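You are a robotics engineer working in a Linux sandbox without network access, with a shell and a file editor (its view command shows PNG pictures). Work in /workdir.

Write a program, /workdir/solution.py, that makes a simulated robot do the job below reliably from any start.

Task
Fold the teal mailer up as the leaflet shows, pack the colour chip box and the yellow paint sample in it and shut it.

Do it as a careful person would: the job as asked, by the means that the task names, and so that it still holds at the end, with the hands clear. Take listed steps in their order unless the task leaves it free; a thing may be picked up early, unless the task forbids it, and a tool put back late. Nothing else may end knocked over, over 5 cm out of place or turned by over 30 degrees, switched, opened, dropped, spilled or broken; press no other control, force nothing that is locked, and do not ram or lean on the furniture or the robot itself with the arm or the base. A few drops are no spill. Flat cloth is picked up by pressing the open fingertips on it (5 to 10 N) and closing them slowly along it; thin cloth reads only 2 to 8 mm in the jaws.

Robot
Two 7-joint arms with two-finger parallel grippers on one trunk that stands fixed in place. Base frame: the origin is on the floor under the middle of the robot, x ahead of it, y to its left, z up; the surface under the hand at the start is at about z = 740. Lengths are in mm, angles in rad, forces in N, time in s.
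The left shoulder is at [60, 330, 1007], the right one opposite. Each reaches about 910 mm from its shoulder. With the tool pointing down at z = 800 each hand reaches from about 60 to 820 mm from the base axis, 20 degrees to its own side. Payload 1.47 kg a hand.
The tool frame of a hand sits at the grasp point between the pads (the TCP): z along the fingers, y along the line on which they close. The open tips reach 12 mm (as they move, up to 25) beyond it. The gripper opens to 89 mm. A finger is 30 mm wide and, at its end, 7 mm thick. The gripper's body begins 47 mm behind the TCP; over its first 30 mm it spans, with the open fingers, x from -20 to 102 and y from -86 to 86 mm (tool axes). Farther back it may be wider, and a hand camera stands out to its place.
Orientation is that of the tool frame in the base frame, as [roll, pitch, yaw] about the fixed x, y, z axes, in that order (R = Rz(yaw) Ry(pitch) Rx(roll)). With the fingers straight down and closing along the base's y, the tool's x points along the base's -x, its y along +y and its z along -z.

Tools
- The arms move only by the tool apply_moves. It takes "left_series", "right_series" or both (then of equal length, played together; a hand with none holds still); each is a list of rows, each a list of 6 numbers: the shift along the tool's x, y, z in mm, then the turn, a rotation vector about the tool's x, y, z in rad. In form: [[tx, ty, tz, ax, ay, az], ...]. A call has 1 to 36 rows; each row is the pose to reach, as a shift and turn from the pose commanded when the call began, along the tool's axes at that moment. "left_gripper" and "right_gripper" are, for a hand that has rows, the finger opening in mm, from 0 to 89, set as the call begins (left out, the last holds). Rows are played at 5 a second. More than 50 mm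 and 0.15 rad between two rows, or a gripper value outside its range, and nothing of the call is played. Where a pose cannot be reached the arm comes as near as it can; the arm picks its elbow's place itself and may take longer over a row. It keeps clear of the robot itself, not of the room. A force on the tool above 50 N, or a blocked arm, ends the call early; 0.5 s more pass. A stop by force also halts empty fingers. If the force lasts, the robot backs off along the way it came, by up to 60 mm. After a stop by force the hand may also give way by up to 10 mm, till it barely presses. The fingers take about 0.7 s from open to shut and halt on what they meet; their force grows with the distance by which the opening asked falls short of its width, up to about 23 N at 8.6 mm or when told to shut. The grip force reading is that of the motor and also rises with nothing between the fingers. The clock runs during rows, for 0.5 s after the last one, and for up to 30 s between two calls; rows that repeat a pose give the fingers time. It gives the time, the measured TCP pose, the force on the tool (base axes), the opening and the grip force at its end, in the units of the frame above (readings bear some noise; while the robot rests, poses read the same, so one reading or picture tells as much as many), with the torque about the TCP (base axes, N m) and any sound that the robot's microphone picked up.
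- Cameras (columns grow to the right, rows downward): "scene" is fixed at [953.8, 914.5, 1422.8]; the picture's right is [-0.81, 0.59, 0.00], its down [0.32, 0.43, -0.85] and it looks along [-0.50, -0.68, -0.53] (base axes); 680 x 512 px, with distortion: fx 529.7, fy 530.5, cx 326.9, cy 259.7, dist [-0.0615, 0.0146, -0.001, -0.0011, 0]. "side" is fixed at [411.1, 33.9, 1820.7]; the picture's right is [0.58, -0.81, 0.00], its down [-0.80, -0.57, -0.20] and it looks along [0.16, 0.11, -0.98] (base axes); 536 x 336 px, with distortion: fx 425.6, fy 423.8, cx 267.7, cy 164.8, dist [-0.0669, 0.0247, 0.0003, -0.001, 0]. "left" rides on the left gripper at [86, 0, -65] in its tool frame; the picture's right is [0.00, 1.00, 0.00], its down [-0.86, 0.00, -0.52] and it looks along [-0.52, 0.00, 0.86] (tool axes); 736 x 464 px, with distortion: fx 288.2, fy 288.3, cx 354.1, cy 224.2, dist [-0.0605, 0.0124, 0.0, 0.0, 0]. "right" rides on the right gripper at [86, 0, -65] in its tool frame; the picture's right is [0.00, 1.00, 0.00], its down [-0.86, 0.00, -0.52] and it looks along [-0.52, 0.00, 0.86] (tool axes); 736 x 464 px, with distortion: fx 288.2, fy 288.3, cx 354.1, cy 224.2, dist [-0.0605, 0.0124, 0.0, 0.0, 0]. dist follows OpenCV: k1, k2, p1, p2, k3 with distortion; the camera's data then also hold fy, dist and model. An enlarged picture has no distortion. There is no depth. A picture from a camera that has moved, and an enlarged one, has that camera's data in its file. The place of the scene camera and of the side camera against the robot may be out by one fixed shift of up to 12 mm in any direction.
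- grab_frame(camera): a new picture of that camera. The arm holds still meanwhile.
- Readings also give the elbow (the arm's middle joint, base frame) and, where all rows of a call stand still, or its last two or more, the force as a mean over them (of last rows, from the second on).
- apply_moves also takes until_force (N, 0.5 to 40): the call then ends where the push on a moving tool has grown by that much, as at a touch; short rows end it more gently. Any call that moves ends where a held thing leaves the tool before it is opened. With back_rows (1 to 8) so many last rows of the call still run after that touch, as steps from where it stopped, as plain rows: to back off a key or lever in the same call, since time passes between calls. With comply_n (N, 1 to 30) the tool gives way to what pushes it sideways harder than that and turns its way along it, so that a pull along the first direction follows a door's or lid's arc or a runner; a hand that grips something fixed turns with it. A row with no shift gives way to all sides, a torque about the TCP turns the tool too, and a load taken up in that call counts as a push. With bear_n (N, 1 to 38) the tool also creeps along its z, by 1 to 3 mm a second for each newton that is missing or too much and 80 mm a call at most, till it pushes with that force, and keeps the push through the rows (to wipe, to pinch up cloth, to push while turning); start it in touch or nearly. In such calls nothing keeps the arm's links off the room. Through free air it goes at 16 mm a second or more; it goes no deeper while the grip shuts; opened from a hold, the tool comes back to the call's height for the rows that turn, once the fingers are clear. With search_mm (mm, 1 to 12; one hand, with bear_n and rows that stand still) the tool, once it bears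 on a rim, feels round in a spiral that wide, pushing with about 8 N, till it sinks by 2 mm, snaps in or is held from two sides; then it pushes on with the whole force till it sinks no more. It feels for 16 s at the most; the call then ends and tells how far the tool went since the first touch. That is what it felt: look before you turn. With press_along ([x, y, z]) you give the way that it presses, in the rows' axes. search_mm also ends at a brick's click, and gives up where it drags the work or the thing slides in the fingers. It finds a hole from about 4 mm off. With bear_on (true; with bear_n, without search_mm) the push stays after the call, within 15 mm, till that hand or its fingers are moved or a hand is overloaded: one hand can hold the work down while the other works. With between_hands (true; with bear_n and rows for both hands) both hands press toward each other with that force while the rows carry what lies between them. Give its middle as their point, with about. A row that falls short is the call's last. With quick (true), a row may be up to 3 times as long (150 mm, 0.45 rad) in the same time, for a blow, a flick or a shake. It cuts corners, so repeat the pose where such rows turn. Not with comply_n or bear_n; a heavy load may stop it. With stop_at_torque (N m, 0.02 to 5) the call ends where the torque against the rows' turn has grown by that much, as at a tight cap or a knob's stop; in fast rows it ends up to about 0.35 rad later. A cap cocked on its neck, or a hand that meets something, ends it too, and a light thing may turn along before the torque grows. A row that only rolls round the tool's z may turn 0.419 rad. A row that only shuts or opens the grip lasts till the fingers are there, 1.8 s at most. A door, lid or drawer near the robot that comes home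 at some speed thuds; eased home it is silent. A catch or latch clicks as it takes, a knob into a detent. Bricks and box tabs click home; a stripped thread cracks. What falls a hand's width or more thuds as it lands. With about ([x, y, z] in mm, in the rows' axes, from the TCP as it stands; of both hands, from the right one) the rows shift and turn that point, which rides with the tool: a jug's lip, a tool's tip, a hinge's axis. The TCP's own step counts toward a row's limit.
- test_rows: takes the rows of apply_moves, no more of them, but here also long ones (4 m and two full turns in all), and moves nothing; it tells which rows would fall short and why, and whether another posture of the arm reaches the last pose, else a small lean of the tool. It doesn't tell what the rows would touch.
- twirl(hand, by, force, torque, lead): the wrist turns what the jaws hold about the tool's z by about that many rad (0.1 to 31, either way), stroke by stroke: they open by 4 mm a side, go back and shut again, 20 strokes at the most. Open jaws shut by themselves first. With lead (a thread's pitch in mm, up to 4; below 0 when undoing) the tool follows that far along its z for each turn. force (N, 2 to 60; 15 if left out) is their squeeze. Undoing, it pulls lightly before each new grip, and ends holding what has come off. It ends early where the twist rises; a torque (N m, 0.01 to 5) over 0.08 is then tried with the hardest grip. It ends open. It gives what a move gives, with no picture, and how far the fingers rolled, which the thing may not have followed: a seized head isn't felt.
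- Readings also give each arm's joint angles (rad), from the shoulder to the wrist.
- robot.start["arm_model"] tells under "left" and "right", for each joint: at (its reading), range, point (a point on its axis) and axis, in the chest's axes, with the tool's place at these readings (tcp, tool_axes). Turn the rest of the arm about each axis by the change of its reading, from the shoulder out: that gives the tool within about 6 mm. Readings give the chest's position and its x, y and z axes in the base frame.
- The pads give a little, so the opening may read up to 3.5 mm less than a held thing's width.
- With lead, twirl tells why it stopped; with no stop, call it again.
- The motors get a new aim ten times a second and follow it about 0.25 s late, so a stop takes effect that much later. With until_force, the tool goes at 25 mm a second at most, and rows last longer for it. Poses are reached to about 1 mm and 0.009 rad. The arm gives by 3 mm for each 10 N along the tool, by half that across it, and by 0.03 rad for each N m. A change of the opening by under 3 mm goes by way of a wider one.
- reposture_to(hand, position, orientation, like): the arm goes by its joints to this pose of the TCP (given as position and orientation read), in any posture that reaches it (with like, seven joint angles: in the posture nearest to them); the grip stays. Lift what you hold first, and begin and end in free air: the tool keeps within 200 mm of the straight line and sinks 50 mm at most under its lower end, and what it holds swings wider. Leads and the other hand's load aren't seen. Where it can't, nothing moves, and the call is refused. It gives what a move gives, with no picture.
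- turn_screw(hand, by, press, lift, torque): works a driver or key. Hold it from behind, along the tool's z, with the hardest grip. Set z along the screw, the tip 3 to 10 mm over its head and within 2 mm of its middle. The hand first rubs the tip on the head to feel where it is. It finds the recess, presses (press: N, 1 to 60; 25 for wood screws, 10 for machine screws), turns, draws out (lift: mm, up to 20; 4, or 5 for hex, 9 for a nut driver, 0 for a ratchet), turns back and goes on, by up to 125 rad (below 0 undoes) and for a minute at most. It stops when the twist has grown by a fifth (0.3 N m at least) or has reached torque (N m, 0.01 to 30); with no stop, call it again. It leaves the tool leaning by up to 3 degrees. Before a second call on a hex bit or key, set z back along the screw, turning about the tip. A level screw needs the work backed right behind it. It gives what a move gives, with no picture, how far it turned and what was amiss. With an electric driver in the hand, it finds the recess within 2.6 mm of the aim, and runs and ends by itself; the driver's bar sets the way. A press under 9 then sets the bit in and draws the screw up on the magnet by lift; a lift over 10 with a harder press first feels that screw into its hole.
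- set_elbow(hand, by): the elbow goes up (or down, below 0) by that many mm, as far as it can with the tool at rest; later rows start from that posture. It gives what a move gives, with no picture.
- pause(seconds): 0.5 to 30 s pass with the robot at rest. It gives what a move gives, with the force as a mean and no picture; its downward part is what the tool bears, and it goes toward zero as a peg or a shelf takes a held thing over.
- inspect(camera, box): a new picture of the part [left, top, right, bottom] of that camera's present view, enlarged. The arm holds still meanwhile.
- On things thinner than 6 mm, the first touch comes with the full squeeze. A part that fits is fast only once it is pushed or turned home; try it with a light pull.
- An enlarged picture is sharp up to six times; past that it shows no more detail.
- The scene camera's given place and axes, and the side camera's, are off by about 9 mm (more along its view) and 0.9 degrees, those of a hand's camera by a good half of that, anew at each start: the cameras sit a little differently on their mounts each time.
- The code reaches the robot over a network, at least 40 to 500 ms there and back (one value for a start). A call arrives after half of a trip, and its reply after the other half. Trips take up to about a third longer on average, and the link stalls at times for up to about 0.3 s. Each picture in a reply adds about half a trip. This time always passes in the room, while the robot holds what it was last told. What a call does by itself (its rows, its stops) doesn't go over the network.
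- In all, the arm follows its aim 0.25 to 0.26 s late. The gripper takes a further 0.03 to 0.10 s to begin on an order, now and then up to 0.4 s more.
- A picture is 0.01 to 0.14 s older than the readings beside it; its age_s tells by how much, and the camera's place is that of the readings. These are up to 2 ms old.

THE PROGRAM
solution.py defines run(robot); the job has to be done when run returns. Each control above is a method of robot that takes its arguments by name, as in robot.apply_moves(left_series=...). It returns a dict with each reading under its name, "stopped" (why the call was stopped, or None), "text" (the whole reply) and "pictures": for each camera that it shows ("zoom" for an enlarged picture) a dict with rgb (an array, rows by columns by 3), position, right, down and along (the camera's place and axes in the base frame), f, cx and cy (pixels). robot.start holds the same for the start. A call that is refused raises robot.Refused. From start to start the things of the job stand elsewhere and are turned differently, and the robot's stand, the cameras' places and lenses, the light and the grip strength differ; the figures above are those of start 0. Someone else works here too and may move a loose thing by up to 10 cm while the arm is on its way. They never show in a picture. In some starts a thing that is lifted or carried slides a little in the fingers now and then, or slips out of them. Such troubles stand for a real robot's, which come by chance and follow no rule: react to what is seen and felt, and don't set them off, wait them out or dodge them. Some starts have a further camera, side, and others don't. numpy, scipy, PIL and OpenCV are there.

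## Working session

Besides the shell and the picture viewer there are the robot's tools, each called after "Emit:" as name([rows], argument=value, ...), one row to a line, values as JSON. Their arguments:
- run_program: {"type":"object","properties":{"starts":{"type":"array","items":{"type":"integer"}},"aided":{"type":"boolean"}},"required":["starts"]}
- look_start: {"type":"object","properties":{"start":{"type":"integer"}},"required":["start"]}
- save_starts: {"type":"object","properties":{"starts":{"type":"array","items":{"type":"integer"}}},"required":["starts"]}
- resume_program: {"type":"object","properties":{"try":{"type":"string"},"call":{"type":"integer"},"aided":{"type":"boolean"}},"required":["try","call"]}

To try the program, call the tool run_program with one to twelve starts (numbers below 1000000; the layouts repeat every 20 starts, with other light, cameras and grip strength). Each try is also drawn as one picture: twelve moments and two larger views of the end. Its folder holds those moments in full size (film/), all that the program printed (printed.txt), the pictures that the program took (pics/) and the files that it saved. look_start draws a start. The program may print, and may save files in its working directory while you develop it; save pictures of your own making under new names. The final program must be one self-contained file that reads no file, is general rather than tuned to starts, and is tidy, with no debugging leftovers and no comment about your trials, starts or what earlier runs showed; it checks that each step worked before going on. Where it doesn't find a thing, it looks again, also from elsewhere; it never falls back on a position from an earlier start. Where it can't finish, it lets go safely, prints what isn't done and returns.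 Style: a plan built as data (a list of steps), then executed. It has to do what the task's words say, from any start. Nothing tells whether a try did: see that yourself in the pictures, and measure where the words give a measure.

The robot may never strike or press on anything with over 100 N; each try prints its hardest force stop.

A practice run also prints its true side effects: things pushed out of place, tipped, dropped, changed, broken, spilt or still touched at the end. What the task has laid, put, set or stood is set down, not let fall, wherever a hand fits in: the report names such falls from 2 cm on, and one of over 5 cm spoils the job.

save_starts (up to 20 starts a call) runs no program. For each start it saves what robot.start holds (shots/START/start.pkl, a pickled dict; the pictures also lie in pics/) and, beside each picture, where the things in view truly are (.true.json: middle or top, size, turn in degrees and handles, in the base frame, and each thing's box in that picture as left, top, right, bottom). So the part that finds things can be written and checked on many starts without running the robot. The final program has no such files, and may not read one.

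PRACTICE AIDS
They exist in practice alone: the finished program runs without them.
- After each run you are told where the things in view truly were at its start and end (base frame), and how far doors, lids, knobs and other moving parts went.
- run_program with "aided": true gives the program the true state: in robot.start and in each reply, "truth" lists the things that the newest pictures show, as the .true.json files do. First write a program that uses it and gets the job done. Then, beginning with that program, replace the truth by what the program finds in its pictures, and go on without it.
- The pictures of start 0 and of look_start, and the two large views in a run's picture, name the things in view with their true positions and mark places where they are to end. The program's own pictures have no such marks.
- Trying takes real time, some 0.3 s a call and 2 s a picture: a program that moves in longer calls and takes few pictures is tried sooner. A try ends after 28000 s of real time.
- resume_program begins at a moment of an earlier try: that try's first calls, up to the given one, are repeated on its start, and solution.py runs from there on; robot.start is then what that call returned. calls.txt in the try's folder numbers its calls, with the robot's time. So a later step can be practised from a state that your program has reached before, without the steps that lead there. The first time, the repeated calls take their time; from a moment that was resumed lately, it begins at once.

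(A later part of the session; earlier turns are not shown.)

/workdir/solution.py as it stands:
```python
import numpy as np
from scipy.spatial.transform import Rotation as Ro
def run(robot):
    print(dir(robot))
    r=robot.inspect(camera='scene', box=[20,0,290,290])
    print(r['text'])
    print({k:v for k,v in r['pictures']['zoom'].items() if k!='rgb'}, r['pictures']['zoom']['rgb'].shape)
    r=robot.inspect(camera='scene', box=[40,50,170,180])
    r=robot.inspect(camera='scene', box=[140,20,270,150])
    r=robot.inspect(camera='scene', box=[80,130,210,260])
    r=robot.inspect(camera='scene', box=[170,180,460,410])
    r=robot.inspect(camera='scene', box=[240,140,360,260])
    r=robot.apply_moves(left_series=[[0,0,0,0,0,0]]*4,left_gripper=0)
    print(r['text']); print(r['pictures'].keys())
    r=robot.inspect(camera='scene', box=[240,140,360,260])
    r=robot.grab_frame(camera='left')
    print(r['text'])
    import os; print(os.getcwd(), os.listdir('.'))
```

View /workdir/v/a.jpg

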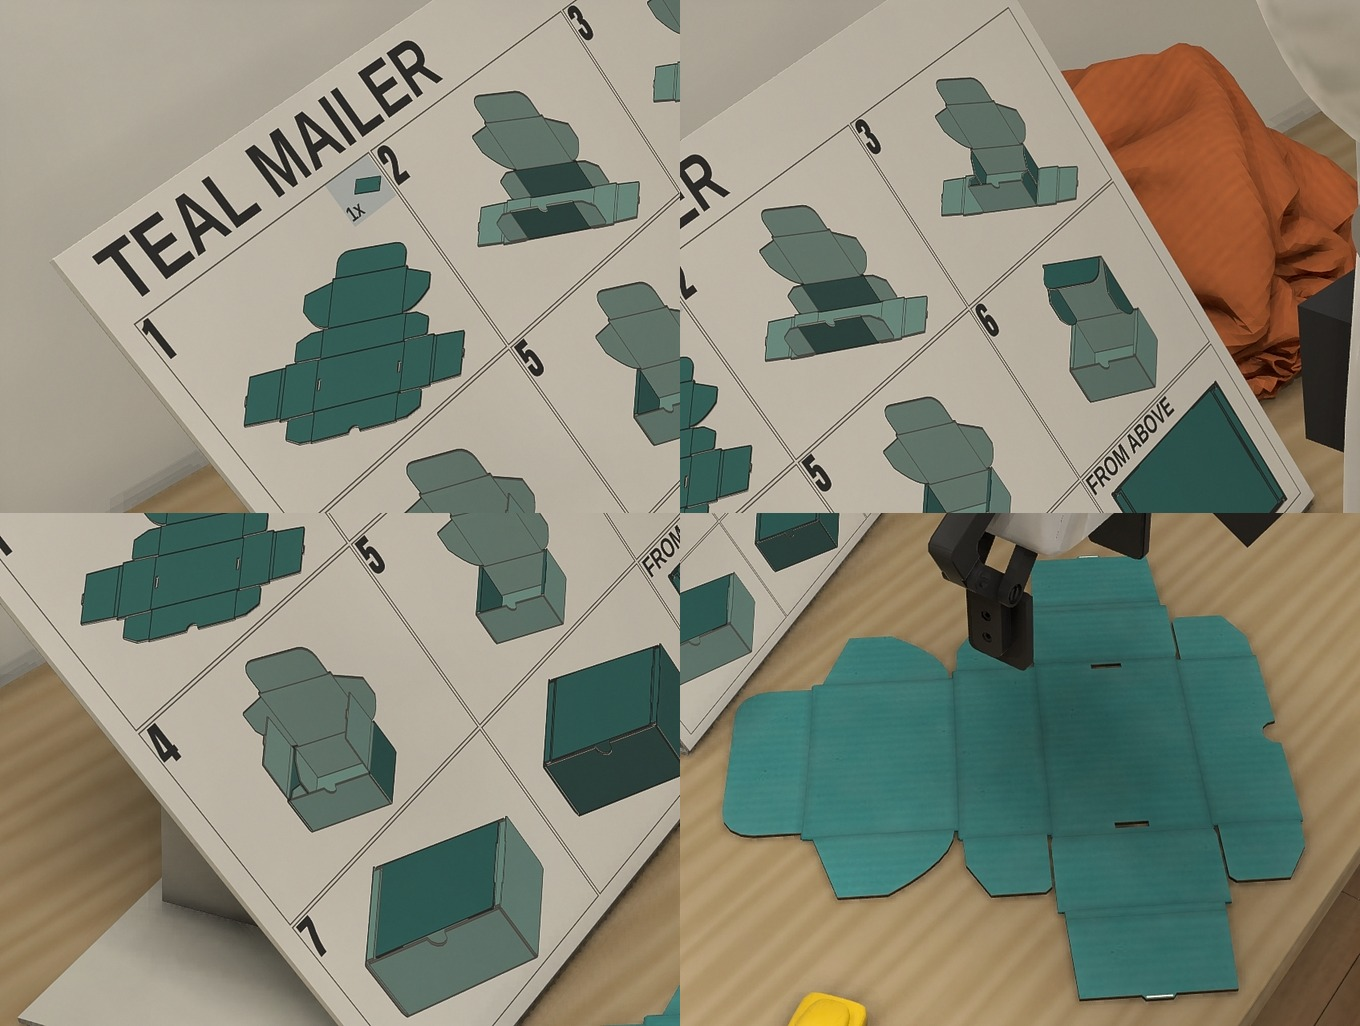

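View /workdir/v/b.jpg

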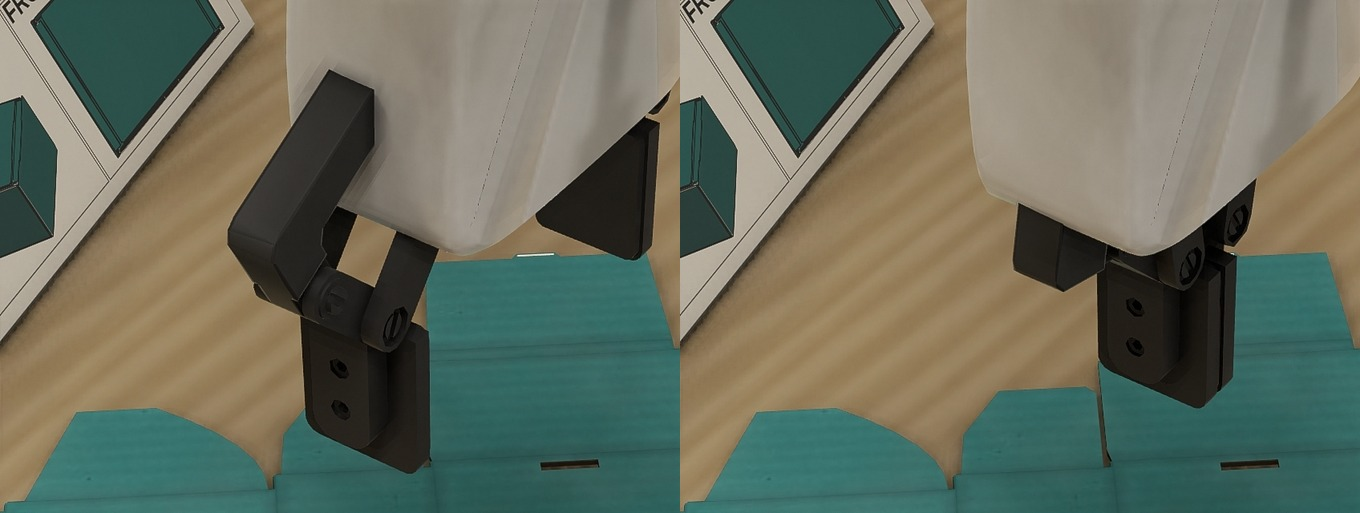

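```bash
cd /workdir; pip list 2>/dev/null | head -30; mkdir -p dev; cat > dev/lib0.py <<'EOF'
import numpy as np, pickle, time
from scipy.spatial.transform import Rotation as Ro
np.set_printoptions(precision=1, suppress=True, linewidth=160)
def A(*v): return np.array(v,float)
def unit(v): v=np.asarray(v,float); return v/np.linalg.norm(v)
def rot(axis,deg): return Ro.from_rotvec(unit(axis)*np.radians(deg)).as_matrix()
def pose(R,p):
    T=np.eye(4); T[:3,:3]=R; T[:3,3]=p; return T
def inv(T): return pose(T[:3,:3].T,-T[:3,:3].T@T[:3,3])
def app(T,p): return np.asarray(p,float)@T[:3,:3].T+T[:3,3]
def tipz(w):
    # distance of the finger ends beyond the TCP at opening w
    L=np.hypot(35.465,42.039); y=w/2+26.0-35.0
    return 59.098+np.sqrt(L*L-y*y)+61.0-150.0
def frame(z,x):
    z=unit(z); x=np.asarray(x,float); x=unit(x-z*(x@z)); return np.c_[x,np.cross(z,x),z]
def blend(a,b,s,pt=(0,0,0)):
    rv=Ro.from_matrix(a[:3,:3].T@b[:3,:3]).as_rotvec(); R=a[:3,:3]@Ro.from_rotvec(rv*s).as_matrix()
    p=app(a,pt)*(1-s)+app(b,pt)*s
    return pose(R,p-R@np.asarray(pt,float))
def dist(a,b):
    return np.linalg.norm(a[:3,3]-b[:3,3]), np.linalg.norm(Ro.from_matrix(a[:3,:3].T@b[:3,:3]).as_rotvec())
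class Bot:
    def __init__(s,robot):
        s.robot=robot; s.r=robot.start; s.n=0; s.T={}; s.cmd={}; s.truth={}; s.M=np.eye(4); s.cam=robot.start.get('pictures',{}).get('scene')
        if 'left_position' not in s.r:
            s.r=robot.pause(seconds=0.5)
        s.take(s.r)
        for h in ('left','right'): s.cmd[h]=s.T[h].copy()
    def take(s,r):
        if 'left_position' in r:
            s.r=r
            for h in ('left','right'):
                s.T[h]=pose(Ro.from_euler('xyz',r[h+'_orientation']).as_matrix(),r[h+'_position'])
        if r.get('truth'):
            tr=r['truth']; tr=tr['things'] if isinstance(tr,dict) else tr
            s.truth={t['name']:t for t in tr}
        return r
    def F(s,h): return np.array(s.r.get(h+'_mean force',s.r[h+'_force']),float)
    def sync(s,h):
        T=s.T[h].copy(); s.cmd[h]=T
    def rows(s,h,Ts):
        I=inv(s.cmd[h]); out=[]
        for T in Ts:
            D=I@T; out.append([float(x) for x in np.r_[D[:3,3],Ro.from_matrix(D[:3,:3]).as_rotvec()]])
        return out
    def go(s,left=None,right=None,step=45,turn=0.14,lg=None,rg=None,hold=0,**kw):
        way={h:([w] if isinstance(w,np.ndarray) else list(w)) for h,w in (('left',left),('right',right)) if w is not None}
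        for h,g in (('left',lg),('right',rg)):
            if g is not None and h not in way: way[h]=[s.cmd[h]]
        K=max(len(w) for w in way.values())
        for h in way: way[h]=[s.cmd[h]]+way[h]+[way[h][-1]]*(K-len(way[h]))
        ser={h:[] for h in way}
        for k in range(K):
            n=1
            for h in way:
                d,a=dist(way[h][k],way[h][k+1]); n=max(n,int(np.ceil(d/step-1e-6)),int(np.ceil(a/turn-1e-6)))
            for h in way: ser[h]+=[blend(way[h][k],way[h][k+1],(i+1)/n) for i in range(n)]
        for h in way: ser[h]+=[ser[h][-1]]*hold
        N=len(next(iter(ser.values())))
        for i in range(0,N,36):
            args=dict(kw)
            for h in ser: args[h+'_series']=s.rows(h,ser[h][i:i+36])
            if i==0:
                if lg is not None: args['left_gripper']=float(lg)
                if rg is not None: args['right_gripper']=float(rg)
            r=s.take(s.robot.apply_moves(**args))
            if r['stopped']:
                print('  STOP:',r['stopped'])
                for h in ser: s.sync(h)
                return r
            for h in ser: s.cmd[h]=ser[h][min(i+35,N-1)].copy()
        return r
    def settle(s,h,n=1):
        want=s.cmd[h].copy()
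        for i in range(n):
            s.sync(h); s.go(**{h:want})
    def show(s,tag=''):
        I=inv(s.M); o=f"[{tag}] t={s.r['time_s']}"
        for h in ('left','right'):
            w=s.r[h+'_gripper_width']; tip=app(s.T[h],(0,0,tipz(max(w,0))))
            e=s.T[h][:3,3]-s.cmd[h][:3,3]
            o+=f" | {h[0].upper()} tip{app(I,tip)} e{I[:3,:3]@e} F{I[:3,:3]@s.F(h)} w{w}"
        print(o)
        for k in s.r:
            if k in ('sound','sounds') or 'sound' in k or 'heard' in k: print('   SOUND',s.r[k])
    def angles(s):
        o=''
        for k,t in s.truth.items():
            if 'now' in t and abs(t['now'])>0.5: o+=f" {k[12:]}={t['now']:.0f};"
        m=s.truth.get('teal mailer')
        if m: o+=f" BASE {app(inv(s.M),m['centre'])} yaw {m['yaw']} tilt {m['tilt']}"
        print('    ',o)
    def setM(s):
        m=s.truth['teal mailer']; s.M=pose(rot((0,0,1),m['yaw']),A(*m['centre'][:2],740.0))
    def snap(s,cam='scene',at=(0,0,30),rad=170,quiet=False):
        c=s.cams[cam] if hasattr(s,'cams') else s.cam
        d=app(s.M,at)-c['position']; z=d@c['along']
        u=c['cx']+c['f']*(d@c['right'])/z; v=c['cy']+c['f']*(d@c['down'])/z; k=c['f']*rad/z
        H,W=c['rgb'].shape[:2]
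        box=[int(max(0,u-k)),int(max(0,v-k*.75)),int(min(W,u+k)),int(min(H,v+k*.75))]
        r=s.take(s.robot.inspect(camera=cam,box=box))
        if not quiet: s.angles()
        return r
    def P(s,p,z=(0,0,-1),x=(0,-1,0),w=0,off=(0,0,0)):
        # tool pose with the point (finger ends + off) at p of the mailer frame
        R=frame(z,x); q=A(0,0,tipz(w))+np.asarray(off,float)
        return s.M@pose(R,np.asarray(p,float)-R@q)
EOF
cat > dev/mk.sh <<'EOF'
#!/bin/bash
cat /workdir/dev/lib0.py > /workdir/solution.py; cat >> /workdir/solution.py
EOF
chmod +x dev/mk.sh
cat > dev/sheet.py <<'EOF'
import sys,glob
from PIL import Image, ImageDraw
import os
# usage: sheet.py run|last pattern cols width [idx...]
run=sys.argv[1]
if run=='last': run=sorted(glob.glob('/workdir/runs/*'),key=os.path.getmtime)[-1]
else: run=glob.glob('/workdir/runs/'+run+'*')[0]
pat=sys.argv[2]; cols=int(sys.argv[3]); w=int(sys.argv[4])
fs=sorted(glob.glob(run+'/pics/*'+pat+'*.png')) if pat!='film' else sorted(glob.glob(run+'/film/*.png'))
if len(sys.argv)>5: fs=[fs[int(i)] for i in sys.argv[5:]]
ims=[Image.open(f).convert('RGB') for f in fs]
h=max(int(i.height*w/i.width) for i in ims)
rows=(len(ims)+cols-1)//cols
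W=Image.new('RGB',(cols*w,rows*h))
for k,(i,f) in enumerate(zip(ims,fs)):
    j=i.resize((w,int(i.height*w/i.width)),Image.LANCZOS); ImageDraw.Draw(j).text((4,4),f'{k}:'+os.path.basename(f)[:-4],fill=(255,255,0))
    W.paste(j,((k%cols)*w,(k//cols)*h))
W.save('/workdir/v/a.jpg',quality=90); print(run,len(fs),W.size)
EOF
dev/mk.sh <<'EOF'
def run(robot):
    b=Bot(robot); print(type(robot.start['truth']), len(b.truth)); b.setM(); print(b.M)
    # right camera straight above the mailer
    def campose(p,h):
        R=frame((0,0,-1),(0,-1,0))@rot((0,1,0),31.1)
        return b.M@pose(R,A(*p,h)-R@A(86,0,-65))
    r=b.go(right=campose((0,60),330)); print(r['text']); b.show()
    r=b.take(robot.grab_frame(camera='right')); print({k:v for k,v in r['pictures']['right'].items() if k!='rgb'}); print(len(b.truth))
    for p in [(0,0),(130,0),(70,170),(-70,170),(-130,0)]:
        r=b.go(right=campose(p,230)); b.show()
        r=b.take(robot.inspect(camera='right',box=[354-200,224-200,354+200,224+70]));print(len(b.truth))
    for t in b.truth.values(): print(t)
EOF
```

```text
(no output)
```

Emit:
run_program(starts=[17], aided=true)

```text
start 17: the program ran to its end; ended at 13 s after 12 calls; force stops 0; side effects: none; picture: runs/003_start17/film.png
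truly, at the start (base frame, mm): teal mailer middle [494.0, -58.0, 741.0], turned -80.0 degrees; colour chip box middle [581.0, -314.0, 748.0], turned 87.0 degrees; teal mailer inside top [498.0, -57.0, 743.0], turned -80.0 degrees; yellow paint sample middle [671.0, 165.0, 750.0], turned -60.0 degrees; teal mailer right front ear middle [435.0, -173.0, 741.0], turned to -0.0 degrees (shut 90.0, open 0.0); teal mailer right outer wall middle [515.0, -169.0, 741.0], turned to -0.0 degrees (shut 90.0, open 0.0); teal mailer right wall top middle [521.0, -201.0, 741.0], turned to -0.0 degrees (shut 90.0, open 0.0); teal mailer right inner wall middle [527.0, -233.0, 741.0], turned to -0.0 degrees (shut 90.0, open 0.0); teal mailer front wall middle [415.0, -73.0, 741.0], turned to 0.0 degrees (shut 90.0, open 0.0); teal mailer right back ear middle [591.0, -144.0, 741.0], turned to 0.0 degrees (shut 90.0, open 0.0); teal mailer back wall middle [574.0, -43.0, 741.0], turned to -0.0 degrees (shut 90.0, open 0.0); teal mailer left front ear middle [397.0, 28.0, 741.0], turned to -0.0 degrees (shut 90.0, open 0.0); teal mailer left outer wall middle [474.0, 53.0, 741.0], turned to -0.0 degrees (shut 90.0, open 0.0); teal mailer right lid wing middle [669.0, -121.0, 741.0], turned to 0.0 degrees (shut 90.0, open 0.0); teal mailer left wall top middle [468.0, 86.0, 741.0], turned to -0.0 degrees (shut 90.0, open 0.0); teal mailer left back ear middle [554.0, 57.0, 741.0], turned to 0.0 degrees (shut 90.0, open 0.0)
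truly, at the end (base frame, mm): teal mailer middle [494.0, -58.0, 741.0], turned -80.0 degrees; colour chip box middle [581.0, -314.0, 748.0], turned 87.0 degrees; teal mailer inside top [498.0, -57.0, 743.0], turned -80.0 degrees; yellow paint sample middle [671.0, 165.0, 750.0], turned -60.0 degrees; teal mailer front wall middle [415.0, -73.0, 741.0], turned to 0.0 degrees (shut 90.0, open 0.0); teal mailer right front ear middle [435.0, -173.0, 741.0], turned to -0.0 degrees (shut 90.0, open 0.0); teal mailer right outer wall middle [515.0, -169.0, 741.0], turned to -0.0 degrees (shut 90.0, open 0.0); teal mailer right wall top middle [521.0, -201.0, 741.0], turned to -0.0 degrees (shut 90.0, open 0.0); teal mailer left front ear middle [397.0, 28.0, 741.0], turned to -0.0 degrees (shut 90.0, open 0.0); teal mailer back wall middle [574.0, -43.0, 741.0], turned to -0.0 degrees (shut 90.0, open 0.0); teal mailer left outer wall middle [474.0, 53.0, 741.0], turned to -0.0 degrees (shut 90.0, open 0.0); teal mailer right back ear middle [591.0, -144.0, 741.0], turned to 0.0 degrees (shut 90.0, open 0.0); teal mailer right inner wall middle [527.0, -233.0, 741.0], turned to -0.0 degrees (shut 90.0, open 0.0); teal mailer left wall top middle [468.0, 86.0, 741.0], turned to -0.0 degrees (shut 90.0, open 0.0); teal mailer left back ear middle [554.0, 57.0, 741.0], turned to 0.0 degrees (shut 90.0, open 0.0); teal mailer left inner wall middle [462.0, 117.0, 741.0], turned to -0.0 degrees (shut 90.0, open 0.0)
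truly, parts that move: teal mailer right front ear turns from 90 (shut) to 0 (open) degrees: -0 at the start, -0 to -0 on the way, -0 at the end; teal mailer right outer wall turns from 90 (shut) to 0 (open) degrees: -0 at the start, -0 to -0 on the way, -0 at the end; teal mailer right wall top turns from 90 (shut) to 0 (open) degrees: -0 at the start, -0 to -0 on the way, -0 at the end; teal mailer right inner wall turns from 90 (shut) to 0 (open) degrees: -0 at the start, -0 to -0 on the way, -0 at the end; teal mailer front wall turns from 90 (shut) to 0 (open) degrees: 0 at the start, 0 to 0 on the way, 0 at the end; teal mailer right back ear turns from 90 (shut) to 0 (open) degrees: 0 at the start, 0 to 0 on the way, 0 at the end; teal mailer back wall turns from 90 (shut) to 0 (open) degrees: -0 at the start, -0 to -0 on the way, -0 at the end; teal mailer left front ear turns from 90 (shut) to 0 (open) degrees: -0 at the start, -0 to -0 on the way, -0 at the end
p_z': [740.0, 760.0]}
{'name': 'teal mailer front wall', 'centre': [415.0, -73.0, 741.0], 'moves': 'turns', 'axis': [-0.18, 0.98, 0.0], 'pivot': [444.0, -67.0, 741.0], 'now': 0.0, 'shut_open': [90.0, 0.0]}
{'name': 'teal mailer right front ear', 'centre': [435.0, -173.0, 741.0], 'handles': [[442.0, -189.0, 741.0]], 'moves': 'turns', 'axis': [-0.98, -0.18, 0.0], 'pivot': [428.0, -151.0, 741.0], 'now': -0.0, 'shut_open': [90.0, 0.0]}
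{'name': 'teal mailer right outer wall', 'centre': [515.0, -169.0, 741.0], 'moves': 'turns', 'axis': [-0.98, -0.18, 0.0], 'pivot': [509.0, -140.0, 741.0], 'now': -0.0, 'shut_open': [90.0, 0.0]}
{'name': 'teal mailer right wall top', 'centre': [521.0, -201.0, 741.0], 'moves': 'turns', 'axis': [-0.98, -0.18, 0.0], 'pivot': [520.0, -198.0, 741.0], 'now': -0.0, 'shut_open': [90.0, 0.0]}
{'name': 'teal mailer left front ear', 'centre': [397.0, 28.0, 741.0], 'handles': [[398.0, 46.0, 741.0]], 'moves': 'turns', 'axis': [0.98, 0.18, 0.0], 'pivot': [399.0, 6.0, 741.0], 'now': -0.0, 'shut_open': [90.0, 0.0]}
{'name': 'teal mailer back wall', 'centre': [574.0, -43.0, 741.0], 'moves': 'turns', 'axis': [0.18, -0.98, 0.0], 'pivot': [545.0, -48.0, 741.0], 'now': -0.0, 'shut_open': [90.0, 0.0]}
{'name': 'teal mailer left outer wall', 'centre': [474.0, 53.0, 741.0], 'moves': 'turns', 'axis': [0.98, 0.18, 0.0], 'pivot': [479.0, 24.0, 741.0], 'now': -0.0, 'shut_open': [90.0, 0.0]}
{'name': 'teal mailer right back ear', 'centre': [591.0, -144.0, 741.0], 'handles': [[591.0, -161.0, 741.0]], 'moves': 'turns', 'axis': [-0.98, -0.18, 0.0], 'pivot': [589.0, -122.0, 741.0], 'now': 0.0, 'shut_open': [90.0, 0.0]}
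{'name': 'teal mailer right inner wall', 'centre': [527.0, -233.0, 741.0], 'handles': [[531.0, -254.0, 741.0]], 'moves': 'turns', 'axis': [-0.98, -0.18, 0.0], 'pivot': [521.0, -204.0, 741.0], 'now': -0.0, 'shut_open': [90.0, 0.0]}
{'name': 'teal mailer left wall top', 'centre': [468.0, 86.0, 741.0], 'moves': 'turns', 'axis': [0.98, 0.18, 0.0], 'pivot': [468.0, 82.0, 741.0], 'now': -0.0, 'shut_open': [90.0, 0.0]}
{'name': 'teal mailer left back ear', 'centre': [554.0, 57.0, 741.0], 'handles': [[547.0, 73.0, 741.0]], 'moves': 'turns', 'axis': [0.98, 0.18, 0.0], 'pivot': [560.0, 36.0, 741.0], 'now': 0.0, 'shut_open': [90.0, 0.0]}
{'name': 'teal mailer left inner wall', 'centre': [462.0, 117.0, 741.0], 'handles': [[458.0, 138.0, 741.0]], 'moves': 'turns', 'axis': [0.98, 0.18, 0.0], 'pivot': [467.0, 89.0, 741.0], 'now': -0.0, 'shut_open': [90.0, 0.0]}
```

```bash
cd /workdir; head -45 runs/003_start17/printed.txt | cut -c1-330; python3 -c "import mujoco" ; python3 -c "import numba"; python3 -c "import matplotlib"; which gcc g++; ls runs/003_start17/pics
cat > dev/ortho.py <<'EOF'
import numpy as np, cv2, json, sys
def load(f):
    c=json.load(open(f[:-4]+'.json')); c['rgb']=cv2.imread(f)[:,:,::-1]
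    for k in ('position','right','down','along'): c[k]=np.array(c[k])
    return c
def project(c,P):
    d=P-c['position']; z=d@c['along']; x=d@c['right']/z; y=d@c['down']/z
    if 'dist' in c:
        k1,k2,p1,p2,k3=c['dist']; r=x*x+y*y; s=1+r*(k1+r*(k2+r*k3))
        x,y=x*s+2*p1*x*y+p2*(r+2*x*x),y*s+p1*(r+2*y*y)+2*p2*x*y
    return np.stack([c['cx']+c['f']*x,c['cy']+c.get('fy',c['f'])*y],-1)
def ortho(c,M,x0,x1,y0,y1,z,s):
    X,Y=np.meshgrid(np.arange(x0,x1,1/s),np.arange(y1,y0,-1/s))
    P=np.stack([X,Y,X*0+z],-1)@M[:3,:3].T+M[:3,3]
    uv=project(c,P).astype(np.float32)
    return cv2.remap(np.ascontiguousarray(c['rgb']),uv[...,0],uv[...,1],cv2.INTER_CUBIC)
EOF
python3 dev/sheet.py last zoom 3 600
```

```text
<class 'list'> 16
[[  0.2   1.    0.  494. ]
 [ -1.    0.2   0.  -58. ]
 [  0.    0.    1.  740. ]
 [  0.    0.    0.    1. ]]
time_s: 2.4
left_position: [475.7, 636.1, 993.4]
left_orientation: [-3.141, 0.0, 3.142]
left_force: [-0.6, -0.5, 0.4]
left_wrist_torque: [0.0, 0.0, 0.03]
left_gripper_width: 88.8
left_gripper_force: 0.0
left_joint angles: [-0.581, 0.14, -0.058, 1.796, 0.009, 1.206, 2.501]
left_elbow: [137.3, 382.8, 1290.2]
right_position: [563.8, -65.7, 989.0]
right_orientation: [-3.136, -0.454, -2.995]
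right_force: [-0.9, -0.1, -0.1]
right_wrist_torque: [-0.01, 0.02, 0.01]
right_gripper_width: 88.7
right_gripper_force: 0.1
right_joint angles: [0.541, 1.038, -0.552, 0.414, 0.565, 2.189, -2.929]
right_elbow: [308.8, -212.6, 1117.1]
right hand out of reach, approached as far as the arm can: row 6 (row 6: the arm is stretched; short by 41.0 mm and 0.087 rad)
right joints allow a turn about the tool's z of: [5.934, -0.175]
chest position: [0.1, -0.2, 1007.0]
chest axes: [[1.0, 0.0, 0.0], [0.0, 1.0, 0.0], [0.0, 0.0, 1.0]]
[] t=2.4 | L tip[-686.7  102.5  241.2] e[0.1 0.2 0.1] F[ 0.4 -0.7  0.4] w88.8 | R tip[ 19.6  62.  238. ] e[ 19.7 -32.7  19.1] F[-0.1 -0.9 -0.1] w88.7
{'position': array([ 516.4,  -71.6, 1084.6]), 'right': array([-0.1,  1. , -0. ]), 'down': array([1. , 0.1, 0.1]), 'along': array([ 0.1,  0. , -1. ]), 'f': 288.2, 'cx': 354.1, 'cy': 224.2, 'fy': 288.3, 'dist': array([-0.1,  0. ,  0. ,  0. ,  0. ]), 'model': 'radial', 'age_s': 0.094}
16
[] t=4.3 | L tip[-686.6  102.5  241.2] e[0.2 0.2 0.1] F[ 0.2  0.1 -0.1] w88.8 | R tip[ 19.2  11.  133. ] e[ 19.2 -23.7  14.1] F[ 0.2  0.1 -0.6] w88.7
16
[] t=6.6 | L tip[-686.7  102.6  241.1] e[0.2 0.3 0. ] F[ 0.2 -0.1  0.4] w88.8 | R tip[147.9   8.8 133.1] e[ 18.  -25.9  14.2] F[-0.7  0.4  0.5] w88.7
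16
[] t=9.2 | L tip[-686.7  102.7  241.1] e[0.2 0.4 0. ] F[-0.6 -0.2 -0.1] w88.8 | R tip[116.  107.6 142.3] e[ 46.1 -97.1  23.4] F[ 0.6 -0.1 -0.8] w88.7
16
[] t=10.7 | L tip[-686.6  102.6  241.2] e[0.2 0.3 0.1] F[ 0.4 -0.7  0. ] w88.8 | R tip[ 92.1 107.3 141.3] e[162.2 -97.5  22.4] F[0.5 0.2 0.7] w88.7
16
[] t=12.9 | L tip[-686.7  102.6  241.1] e[0.2 0.3 0. ] F[-0.7  0.3  0.2] w88.8 | R tip[ 27.9 -60.7 125.9] e[158.  -95.5   7. ] F[-0.6  0.3 -0.5] w88.7
16
{'name': 'teal mailer', 'centre': [494.0, -58.0, 741.0], 'size': [166.0, 103.0, 3.0], 'yaw': -80.0, 'tilt': 0, 'foot_top_z': [740.0, 743.0]}
{'name': 'colour chip box', 'centre': [581.0, -314.0, 748.0], 'size': [70.0, 45.0, 17.0], 'yaw': 87.0, 'tilt': 0, 'foot_top_z': [740.0, 757.0]}
{'name': 'teal mailer inside', 'top': [498.0, -57.0, 743.0], 'size': [122.0, 76.0], 'yaw': -80.0}
{'name': 'yellow paint sample', 'centre': [671.0, 165.0, 750.0], 'size': [76.0, 40.0, 20.0], 'yaw': -60.0, 'tilt': 0, 'foot_top_z': [740.0, 760.0]}
{'name': 'teal mailer front wall', 'centre': [415.0, -73.0, 741.0], 'moves': 'turns', 'axis': [-0.18, 0.98, 0.0], 'pivot': [444.0, -67.0, 741.0], 'now': 0.0, 'shut_open': [90.0, 0.0]}
{'name': 'teal mailer right front ear', 'centre': [435.0, -173.0, 741.0], 'handles': [[442.0, -189.0, 741.0]], 'moves': 'turns', 'axis': [-0.98, -0.18, 0.0], 'pivot': [428.0, -151.0, 741.0], 'now': -0.0, 'shut_open': [90.0, 0.0]}
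000_left.json
000_left.png
000_right.json
000_right.png
000_scene.json
000_scene.png
000_side.json
000_side.png
002_right.json
002_right.png
004_zoom.json
004_zoom.png
007_zoom.json
007_zoom.png
009_zoom.json
009_zoom.png
011_zoom.json
011_zoom.png
014_zoom.json
014_zoom.png
/workdir/runs/003_start17 5 (1800, 750)Traceback (most recent call last):
  File "<string>", line 1, in <module>
    import numba
ModuleNotFoundError: No module named 'numba'
Traceback (most recent call last):
  File "<string>", line 1, in <module>
    import matplotlib
ModuleNotFoundError: No module named 'matplotlib'
which: no gcc in (/usr/local/sbin:/usr/local/bin:/usr/sbin:/usr/bin:/sbin:/bin)
which: no g++ in (/usr/local/sbin:/usr/local/bin:/usr/sbin:/usr/bin:/sbin:/bin)
```

View /workdir/v/a.jpg

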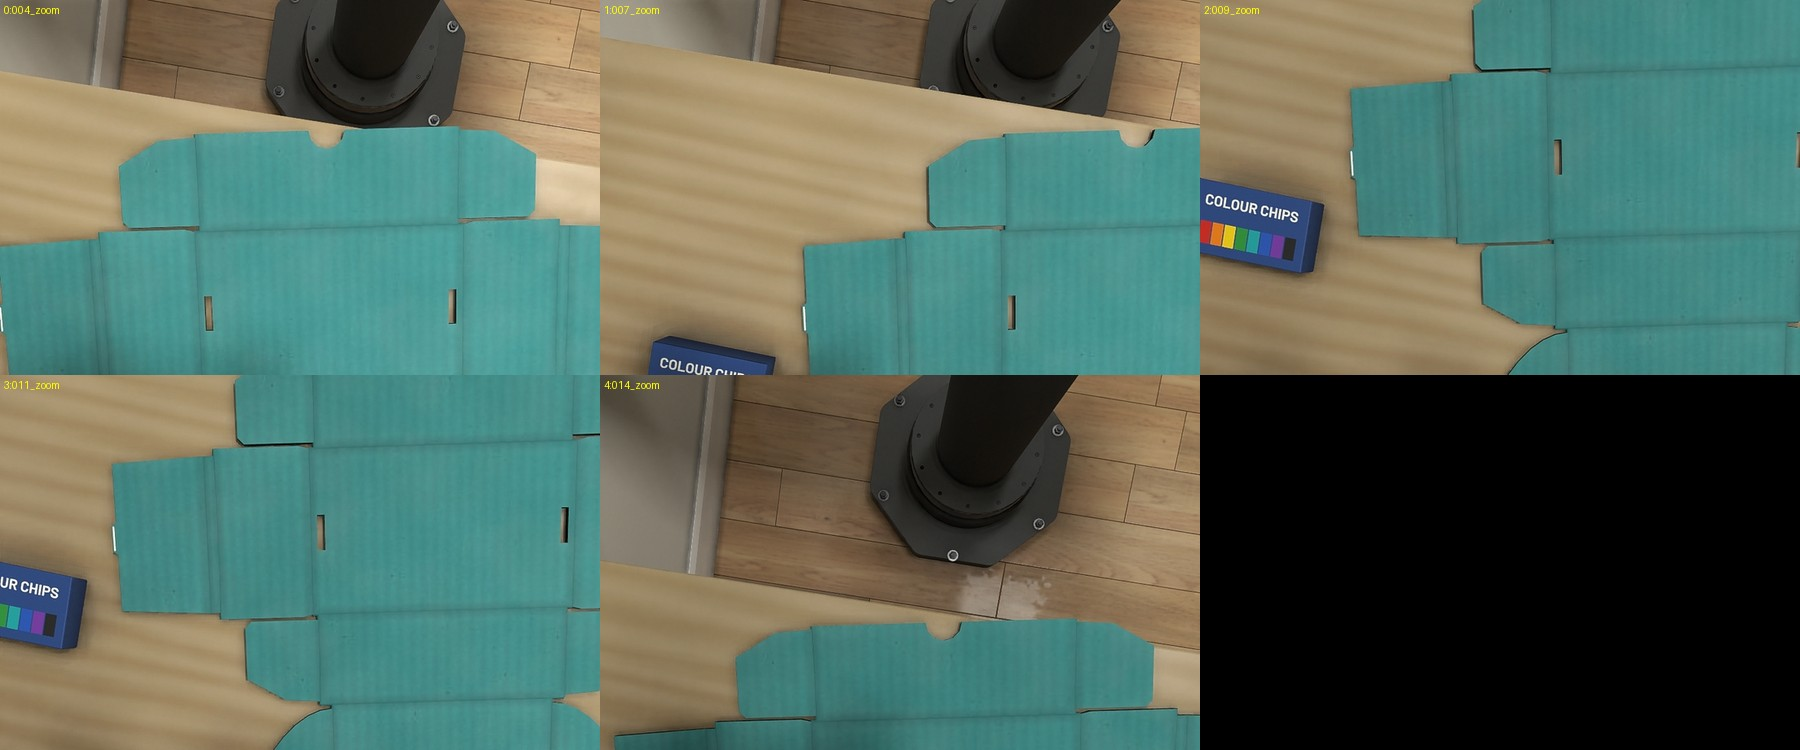

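```bash
cd /workdir; python3 -c "
import importlib.metadata as m
print([(d.metadata['Name'],d.version) for d in m.distributions()])"
python3 -c "
import sys; sys.path.insert(0,'dev')
from ortho import *
from lib0 import *
M=pose(rot((0,0,1),-79.6),A(494.3,-57.8,740))
for n,f,box in [('a','runs/003_start17/pics/002_right.png',(-220,220,-120,280))]:
    c=load(f); s=3
    im=ortho(c,M,*box,3,s).copy()
    for x in range(box[0],box[1],20):
        cv2.line(im,((x-box[0])*s,0),((x-box[0])*s,10),(255,255,0),1); cv2.putText(im,str(x),((x-box[0])*s-10,22),0,.35,(255,255,0))
    for y in range(box[2],box[3],20):
        cv2.line(im,(0,(box[3]-y)*s),(10,(box[3]-y)*s),(255,255,0),1); cv2.putText(im,str(y),(12,(box[3]-y)*s+4),0,.35,(255,255,0))
    cv2.imwrite('v/a.jpg',im[:,:,::-1])
"
```

```text
[('opencv-python-headless', '4.12.0.88'), ('PyOpenGL', '3.1.10'), ('scipy', '1.16.1'), ('pillow', '12.3.0'), ('fsspec', '2024.12.0'), ('numpy', '2.3.5'), ('absl-py', '2.2.2'), ('glfw', '2.10.0'), ('mujoco', '3.10.0'), ('etils', '1.12.0'), ('typing_extensions', '4.15.0'), ('importlib_resources', '6.4.4'), ('zipp', '3.21.0')]
```

View /workdir/v/a.jpg

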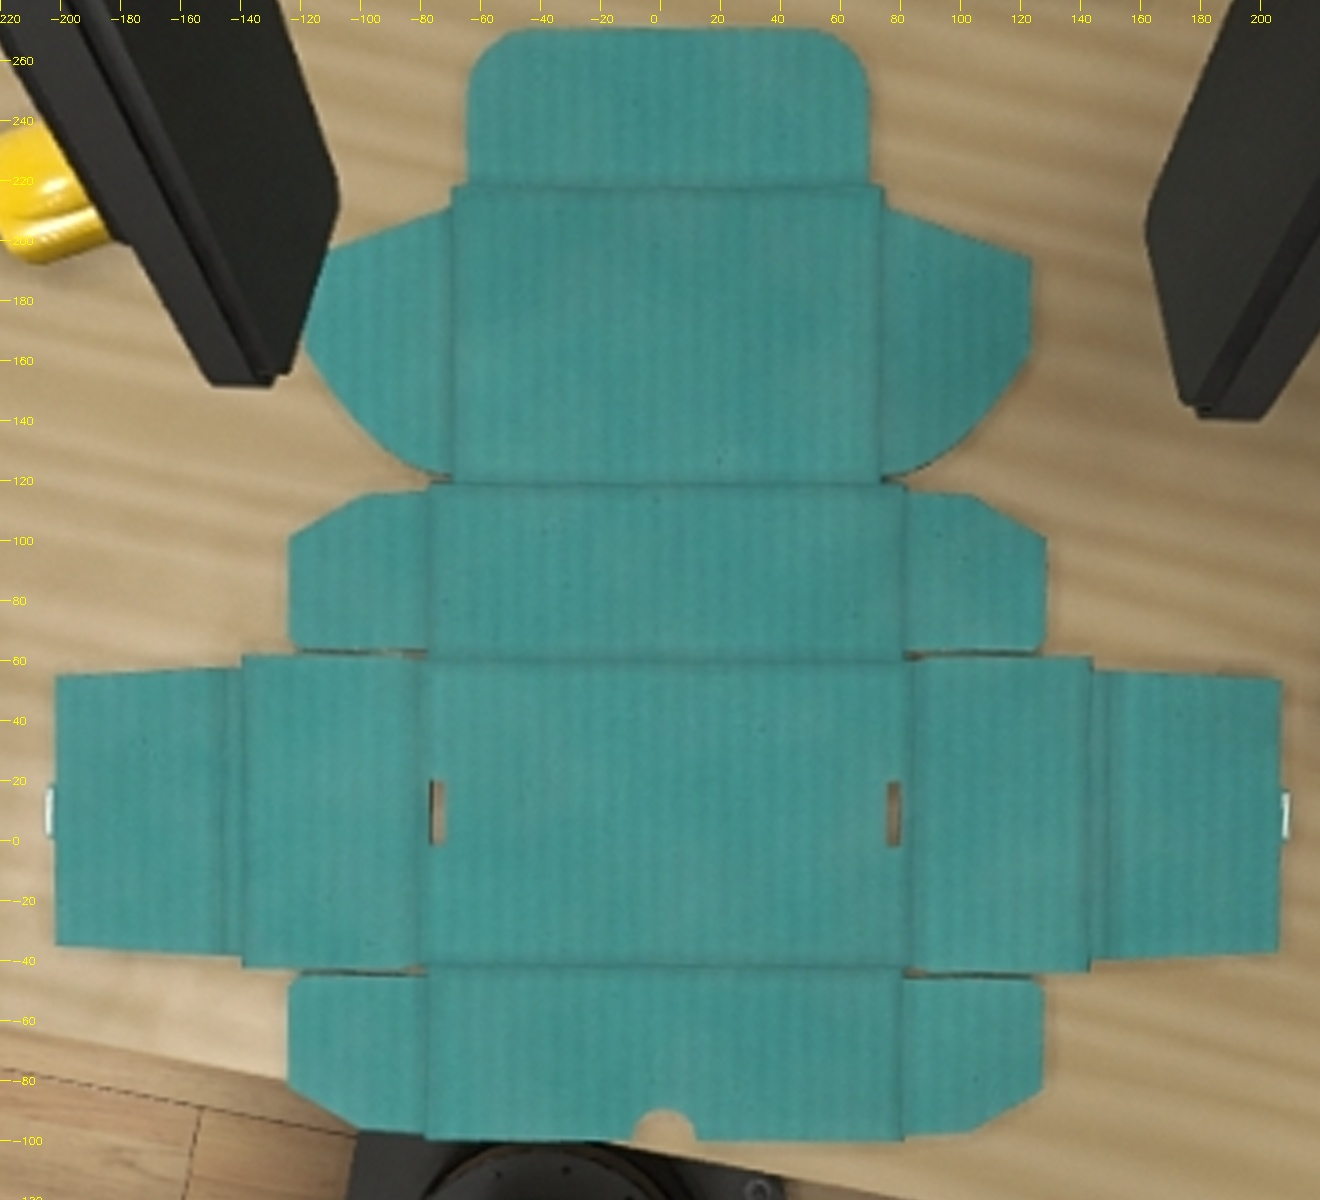

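```bash
cd /workdir; dev/mk.sh <<'EOF'
def run(robot):
    b=Bot(robot); b.setM()
    zl=unit((0.4,0.2,-1))
    L=lambda z: b.P((-30,0,z),z=zl,x=(0,-1,0))
    R=lambda x,z,y=28: b.P((x+7,y,z))
    b.go(left=L(60),right=R(212,60),lg=0,rg=0); b.show('above')
    b.go(left=L(15),right=R(212,10)); b.show('near')
    r=b.go(left=L(-10),step=3,until_force=8); b.show('Ltouch'); print(r['text'])
    r=b.go(right=R(212,-8),step=2,until_force=3); b.show('Rtouch')
    b.go(left=b.cmd['left'],right=b.cmd['right'],hold=3); b.show('rest')
    b.go(left=b.cmd['left'],bear_n=12,bear_on=True,hold=4); b.show('bear'); b.sync('left')
    b.snap(at=(120,0,20))
    z0=app(inv(b.M),app(b.T['right'],(0,0,tipz(0))))[2]
    b.sync('right'); b.go(right=R(212,z0+0.5),hold=2); b.show('up')
    r=b.go(right=R(195,z0+0.5),step=1,until_force=3); b.show('edge')
    b.go(right=b.cmd['right'],hold=3); b.show('rest')
    p=app(inv(b.M),app(b.T['right'],(0,0,tipz(0)))); x0=p[0]-7-0.8; z0=p[2]
    for a in (2,5,10,15,20,30):
        t=np.radians(a); b.go(right=R(83+(x0-83)*np.cos(t),z0+(x0-83)*np.sin(t)),step=4,hold=2); b.show(f'a{a}')
        if a in (5,15,30): b.snap(at=(120,0,20))
    b.go(right=R(230,70),hold=2); b.show('off'); b.snap(at=(120,0,20))
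EOF
```

```text
(no output)
```

Emit:
run_program(starts=[13], aided=true)

```text
start 13: the program ran to its end; ended at 28 s after 21 calls; force stops 0; side effects: sample box is still touched; picture: runs/004_start13/film.png
truly, at the start (base frame, mm): teal mailer middle [468.0, 28.0, 741.0], turned -71.0 degrees; colour chip box middle [564.0, -233.0, 748.0], turned 162.0 degrees; teal mailer inside top [472.0, 29.0, 743.0], turned -71.0 degrees; yellow paint sample middle [507.0, 280.0, 750.0], turned 15.0 degrees; teal mailer left inner wall middle [410.0, 196.0, 741.0], turned to -0.0 degrees (shut 90.0, open 0.0); teal mailer right front ear middle [427.0, -95.0, 741.0], turned to -0.0 degrees (shut 90.0, open 0.0); teal mailer left wall top middle [421.0, 166.0, 741.0], turned to -0.0 degrees (shut 90.0, open 0.0); teal mailer left back ear middle [510.0, 151.0, 741.0], turned to 0.0 degrees (shut 90.0, open 0.0); teal mailer right wall top middle [516.0, -110.0, 741.0], turned to -0.0 degrees (shut 90.0, open 0.0); teal mailer right inner wall middle [527.0, -140.0, 741.0], turned to -0.0 degrees (shut 90.0, open 0.0); teal mailer left outer wall middle [431.0, 135.0, 741.0], turned to -0.0 degrees (shut 90.0, open 0.0); teal mailer right outer wall middle [506.0, -79.0, 741.0], turned to -0.0 degrees (shut 90.0, open 0.0); teal mailer left lid wing middle [589.0, 169.0, 741.0], turned to 0.0 degrees (shut 90.0, open 0.0); teal mailer front wall middle [392.0, 1.0, 741.0], turned to 0.0 degrees (shut 90.0, open 0.0); teal mailer left front ear middle [360.0, 98.0, 741.0], turned to -0.0 degrees (shut 90.0, open 0.0); teal mailer right back ear middle [577.0, -43.0, 741.0], turned to 0.0 degrees (shut 90.0, open 0.0)
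truly, at the end (base frame, mm): teal mailer middle [471.0, 26.0, 741.0], turned -71.0 degrees; colour chip box middle [564.0, -233.0, 748.0], turned 162.0 degrees; teal mailer inside top [474.0, 27.0, 743.0], turned -71.0 degrees; yellow paint sample middle [507.0, 280.0, 750.0], turned 15.0 degrees; teal mailer left outer wall middle [433.0, 132.0, 742.0], turned to 0.0 degrees (shut 90.0, open 0.0); teal mailer front wall middle [395.0, -1.0, 742.0], turned to 0.0 degrees (shut 90.0, open 0.0); teal mailer back wall middle [547.0, 52.0, 742.0], turned to 0.0 degrees (shut 90.0, open 0.0); teal mailer left front ear middle [362.0, 96.0, 742.0], turned to 0.0 degrees (shut 90.0, open 0.0); teal mailer left back ear middle [512.0, 149.0, 742.0], turned to 0.0 degrees (shut 90.0, open 0.0); teal mailer right inner wall middle [529.0, -142.0, 742.0], turned to -0.0 degrees (shut 90.0, open 0.0); teal mailer left wall top middle [423.0, 163.0, 742.0], turned to -0.0 degrees (shut 90.0, open 0.0); teal mailer right wall top middle [519.0, -112.0, 742.0], turned to -0.0 degrees (shut 90.0, open 0.0); teal mailer left inner wall middle [412.0, 193.0, 742.0], turned to -0.0 degrees (shut 90.0, open 0.0); teal mailer right outer wall middle [508.0, -81.0, 742.0], turned to 0.0 degrees (shut 90.0, open 0.0); teal mailer right front ear middle [429.0, -97.0, 742.0], turned to 0.0 degrees (shut 90.0, open 0.0); teal mailer right back ear middle [580.0, -45.0, 742.0], turned to 0.0 degrees (shut 90.0, open 0.0)
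truly, parts that move: teal mailer left inner wall turns from 90 (shut) to 0 (open) degrees: -0 at the start, -0 to -0 on the way, -0 at the end; teal mailer right front ear turns from 90 (shut) to 0 (open) degrees: -0 at the start, -0 to -0 on the way, 0 at the end; teal mailer left wall top turns from 90 (shut) to 0 (open) degrees: -0 at the start, -0 to -0 on the way, -0 at the end; teal mailer left back ear turns from 90 (shut) to 0 (open) degrees: 0 at the start, 0 to 0 on the way, 0 at the end; teal mailer right wall top turns from 90 (shut) to 0 (open) degrees: -0 at the start, -0 to -0 on the way, -0 at the end; teal mailer right inner wall turns from 90 (shut) to 0 (open) degrees: -0 at the start, -0 to -0 on the way, -0 at the end; teal mailer left outer wall turns from 90 (shut) to 0 (open) degrees: -0 at the start, -0 to -0 on the way, 0 at the end; teal mailer right outer wall turns from 90 (shut) to 0 (open) degrees: -0 at the start, -0 to -0 on the way, 0 at the end
e now lies on the row's line, as far along as the tool got
  STOP: stopped in row 7 (right hand): the force on the tool changed by as much as was asked; the commanded pose now lies on the row's line, as far along as the tool got
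[Rtouch] t=7.6 | L tip[-29.8   0.1   6.8] e[ 0.  -0.5  0.3] F[0.4 0.9 1.8] w0.1 | R tip[218.4  28.4   0. ] e[0. 0. 0.] F[ 0.4  0.5 -0.3] w0.1
[rest] t=9.0 | L tip[-29.8   0.    6.9] e[ 0.  -0.5  0.4] F[-0.2 -0.2  1.4] w0.1 | R tip[218.4  28.2   0. ] e[ 0.1 -0.1  0. ] F[-0.1  0.2  0.3] w0.1
[bear] t=10.7 | L tip[-27.    1.2   5.7] e[ 2.7  0.7 -0.8] F[-3.  -1.7  8.6] w0.1 | R tip[218.4  28.1   0.1] e[ 0.  -0.2  0.1] F[ 0.2 -0.   0.1] w0.1
      BASE [2.5 1.2 1. ] yaw -71.0 tilt 0
[up] t=12.1 | L tip[-27.    1.3   5.7] e[0.  0.1 0. ] F[-3.4 -1.9 10.6] w0.1 | R tip[218.4  28.1   0.1] e[-0.6  0.1 -0.5] F[-0.2 -0.1  0. ] w0.1
  STOP: stopped in row 8 (right hand): the force on the tool changed by as much as was asked; the commanded pose now lies on the row's line, as far along as the tool got
[edge] t=14.2 | L tip[-26.9   1.3   5.7] e[0.1 0.1 0. ] F[-2.4 -1.6 11.1] w0.1 | R tip[213.3  28.2   2.5] e[0. 0. 0.] F[-1.4 -0.8  2.6] w0.1
[rest] t=15.7 | L tip[-26.9   1.4   5.7] e[0.2 0.2 0. ] F[-3.4 -2.2 10.6] w0.1 | R tip[213.3  28.2   2.5] e[0. 0. 0.] F[-0.8 -0.8  3. ] w0.1
[a2] t=17.1 | L tip[-26.9   1.4   5.7] e[0.2 0.2 0. ] F[-3.4 -2.2 10.8] w0.1 | R tip[213.6  27.6   5.2] e[ 1.2 -0.4 -1.6] F[-0.1 -0.3 -0. ] w0.1
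[a5] t=18.6 | L tip[-26.7   1.4   5.7] e[0.3 0.2 0. ] F[-3.4 -2.  10.7] w0.1 | R tip[213.5  27.5  10.8] e[ 1.5 -0.5 -2.4] F[-0.2 -0.3 -0.1] w0.1
      BASE [2.9 2.2 1. ] yaw -71.0 tilt 0
[a10] t=20.4 | L tip[-26.7   1.4   5.6] e[ 0.3  0.2 -0.1] F[-3.2 -2.1 11.5] w0.1 | R tip[211.7  28.5  22. ] e[ 1.1  0.4 -1.8] F[-0.1 -0.  -0.1] w0.1
[a15] t=22.0 | L tip[-26.7   1.5   5.7] e[0.3 0.3 0. ] F[-3.4 -2.6 11.5] w0.1 | R tip[210.3  28.3  32.8] e[ 2.   0.3 -1.4] F[ 0.1  0.3 -0.1] w0.1
      BASE [2.9 2.2 1. ] yaw -71.0 tilt 0
[a20] t=23.9 | L tip[-26.6   1.5   5.7] e[0.4 0.3 0. ] F[-3.7 -2.2 11.1] w0.1 | R tip[207.   28.3  42.3] e[ 1.9  0.3 -2.1] F[ 0.1  0.1 -0. ] w0.1
[a30] t=26.1 | L tip[-26.6   1.6   5.7] e[0.4 0.4 0. ] F[-3.5 -2.3 11.1] w0.1 | R tip[197.3  27.7  61.8] e[ 1.2 -0.3 -1.9] F[ 0.1 -0.  -0.1] w0.1
      BASE [2.9 2.2 1. ] yaw -71.0 tilt 0
[off] t=27.8 | L tip[-26.6   1.6   5.6] e[ 0.4  0.4 -0.1] F[-2.7 -2.4 10.9] w0.1 | R tip[237.9  28.1  68. ] e[ 0.9  0.1 -2. ] F[0.2 0.2 0. ] w0.1
      BASE [2.9 2.2 1. ] yaw -71.0 tilt 0
```

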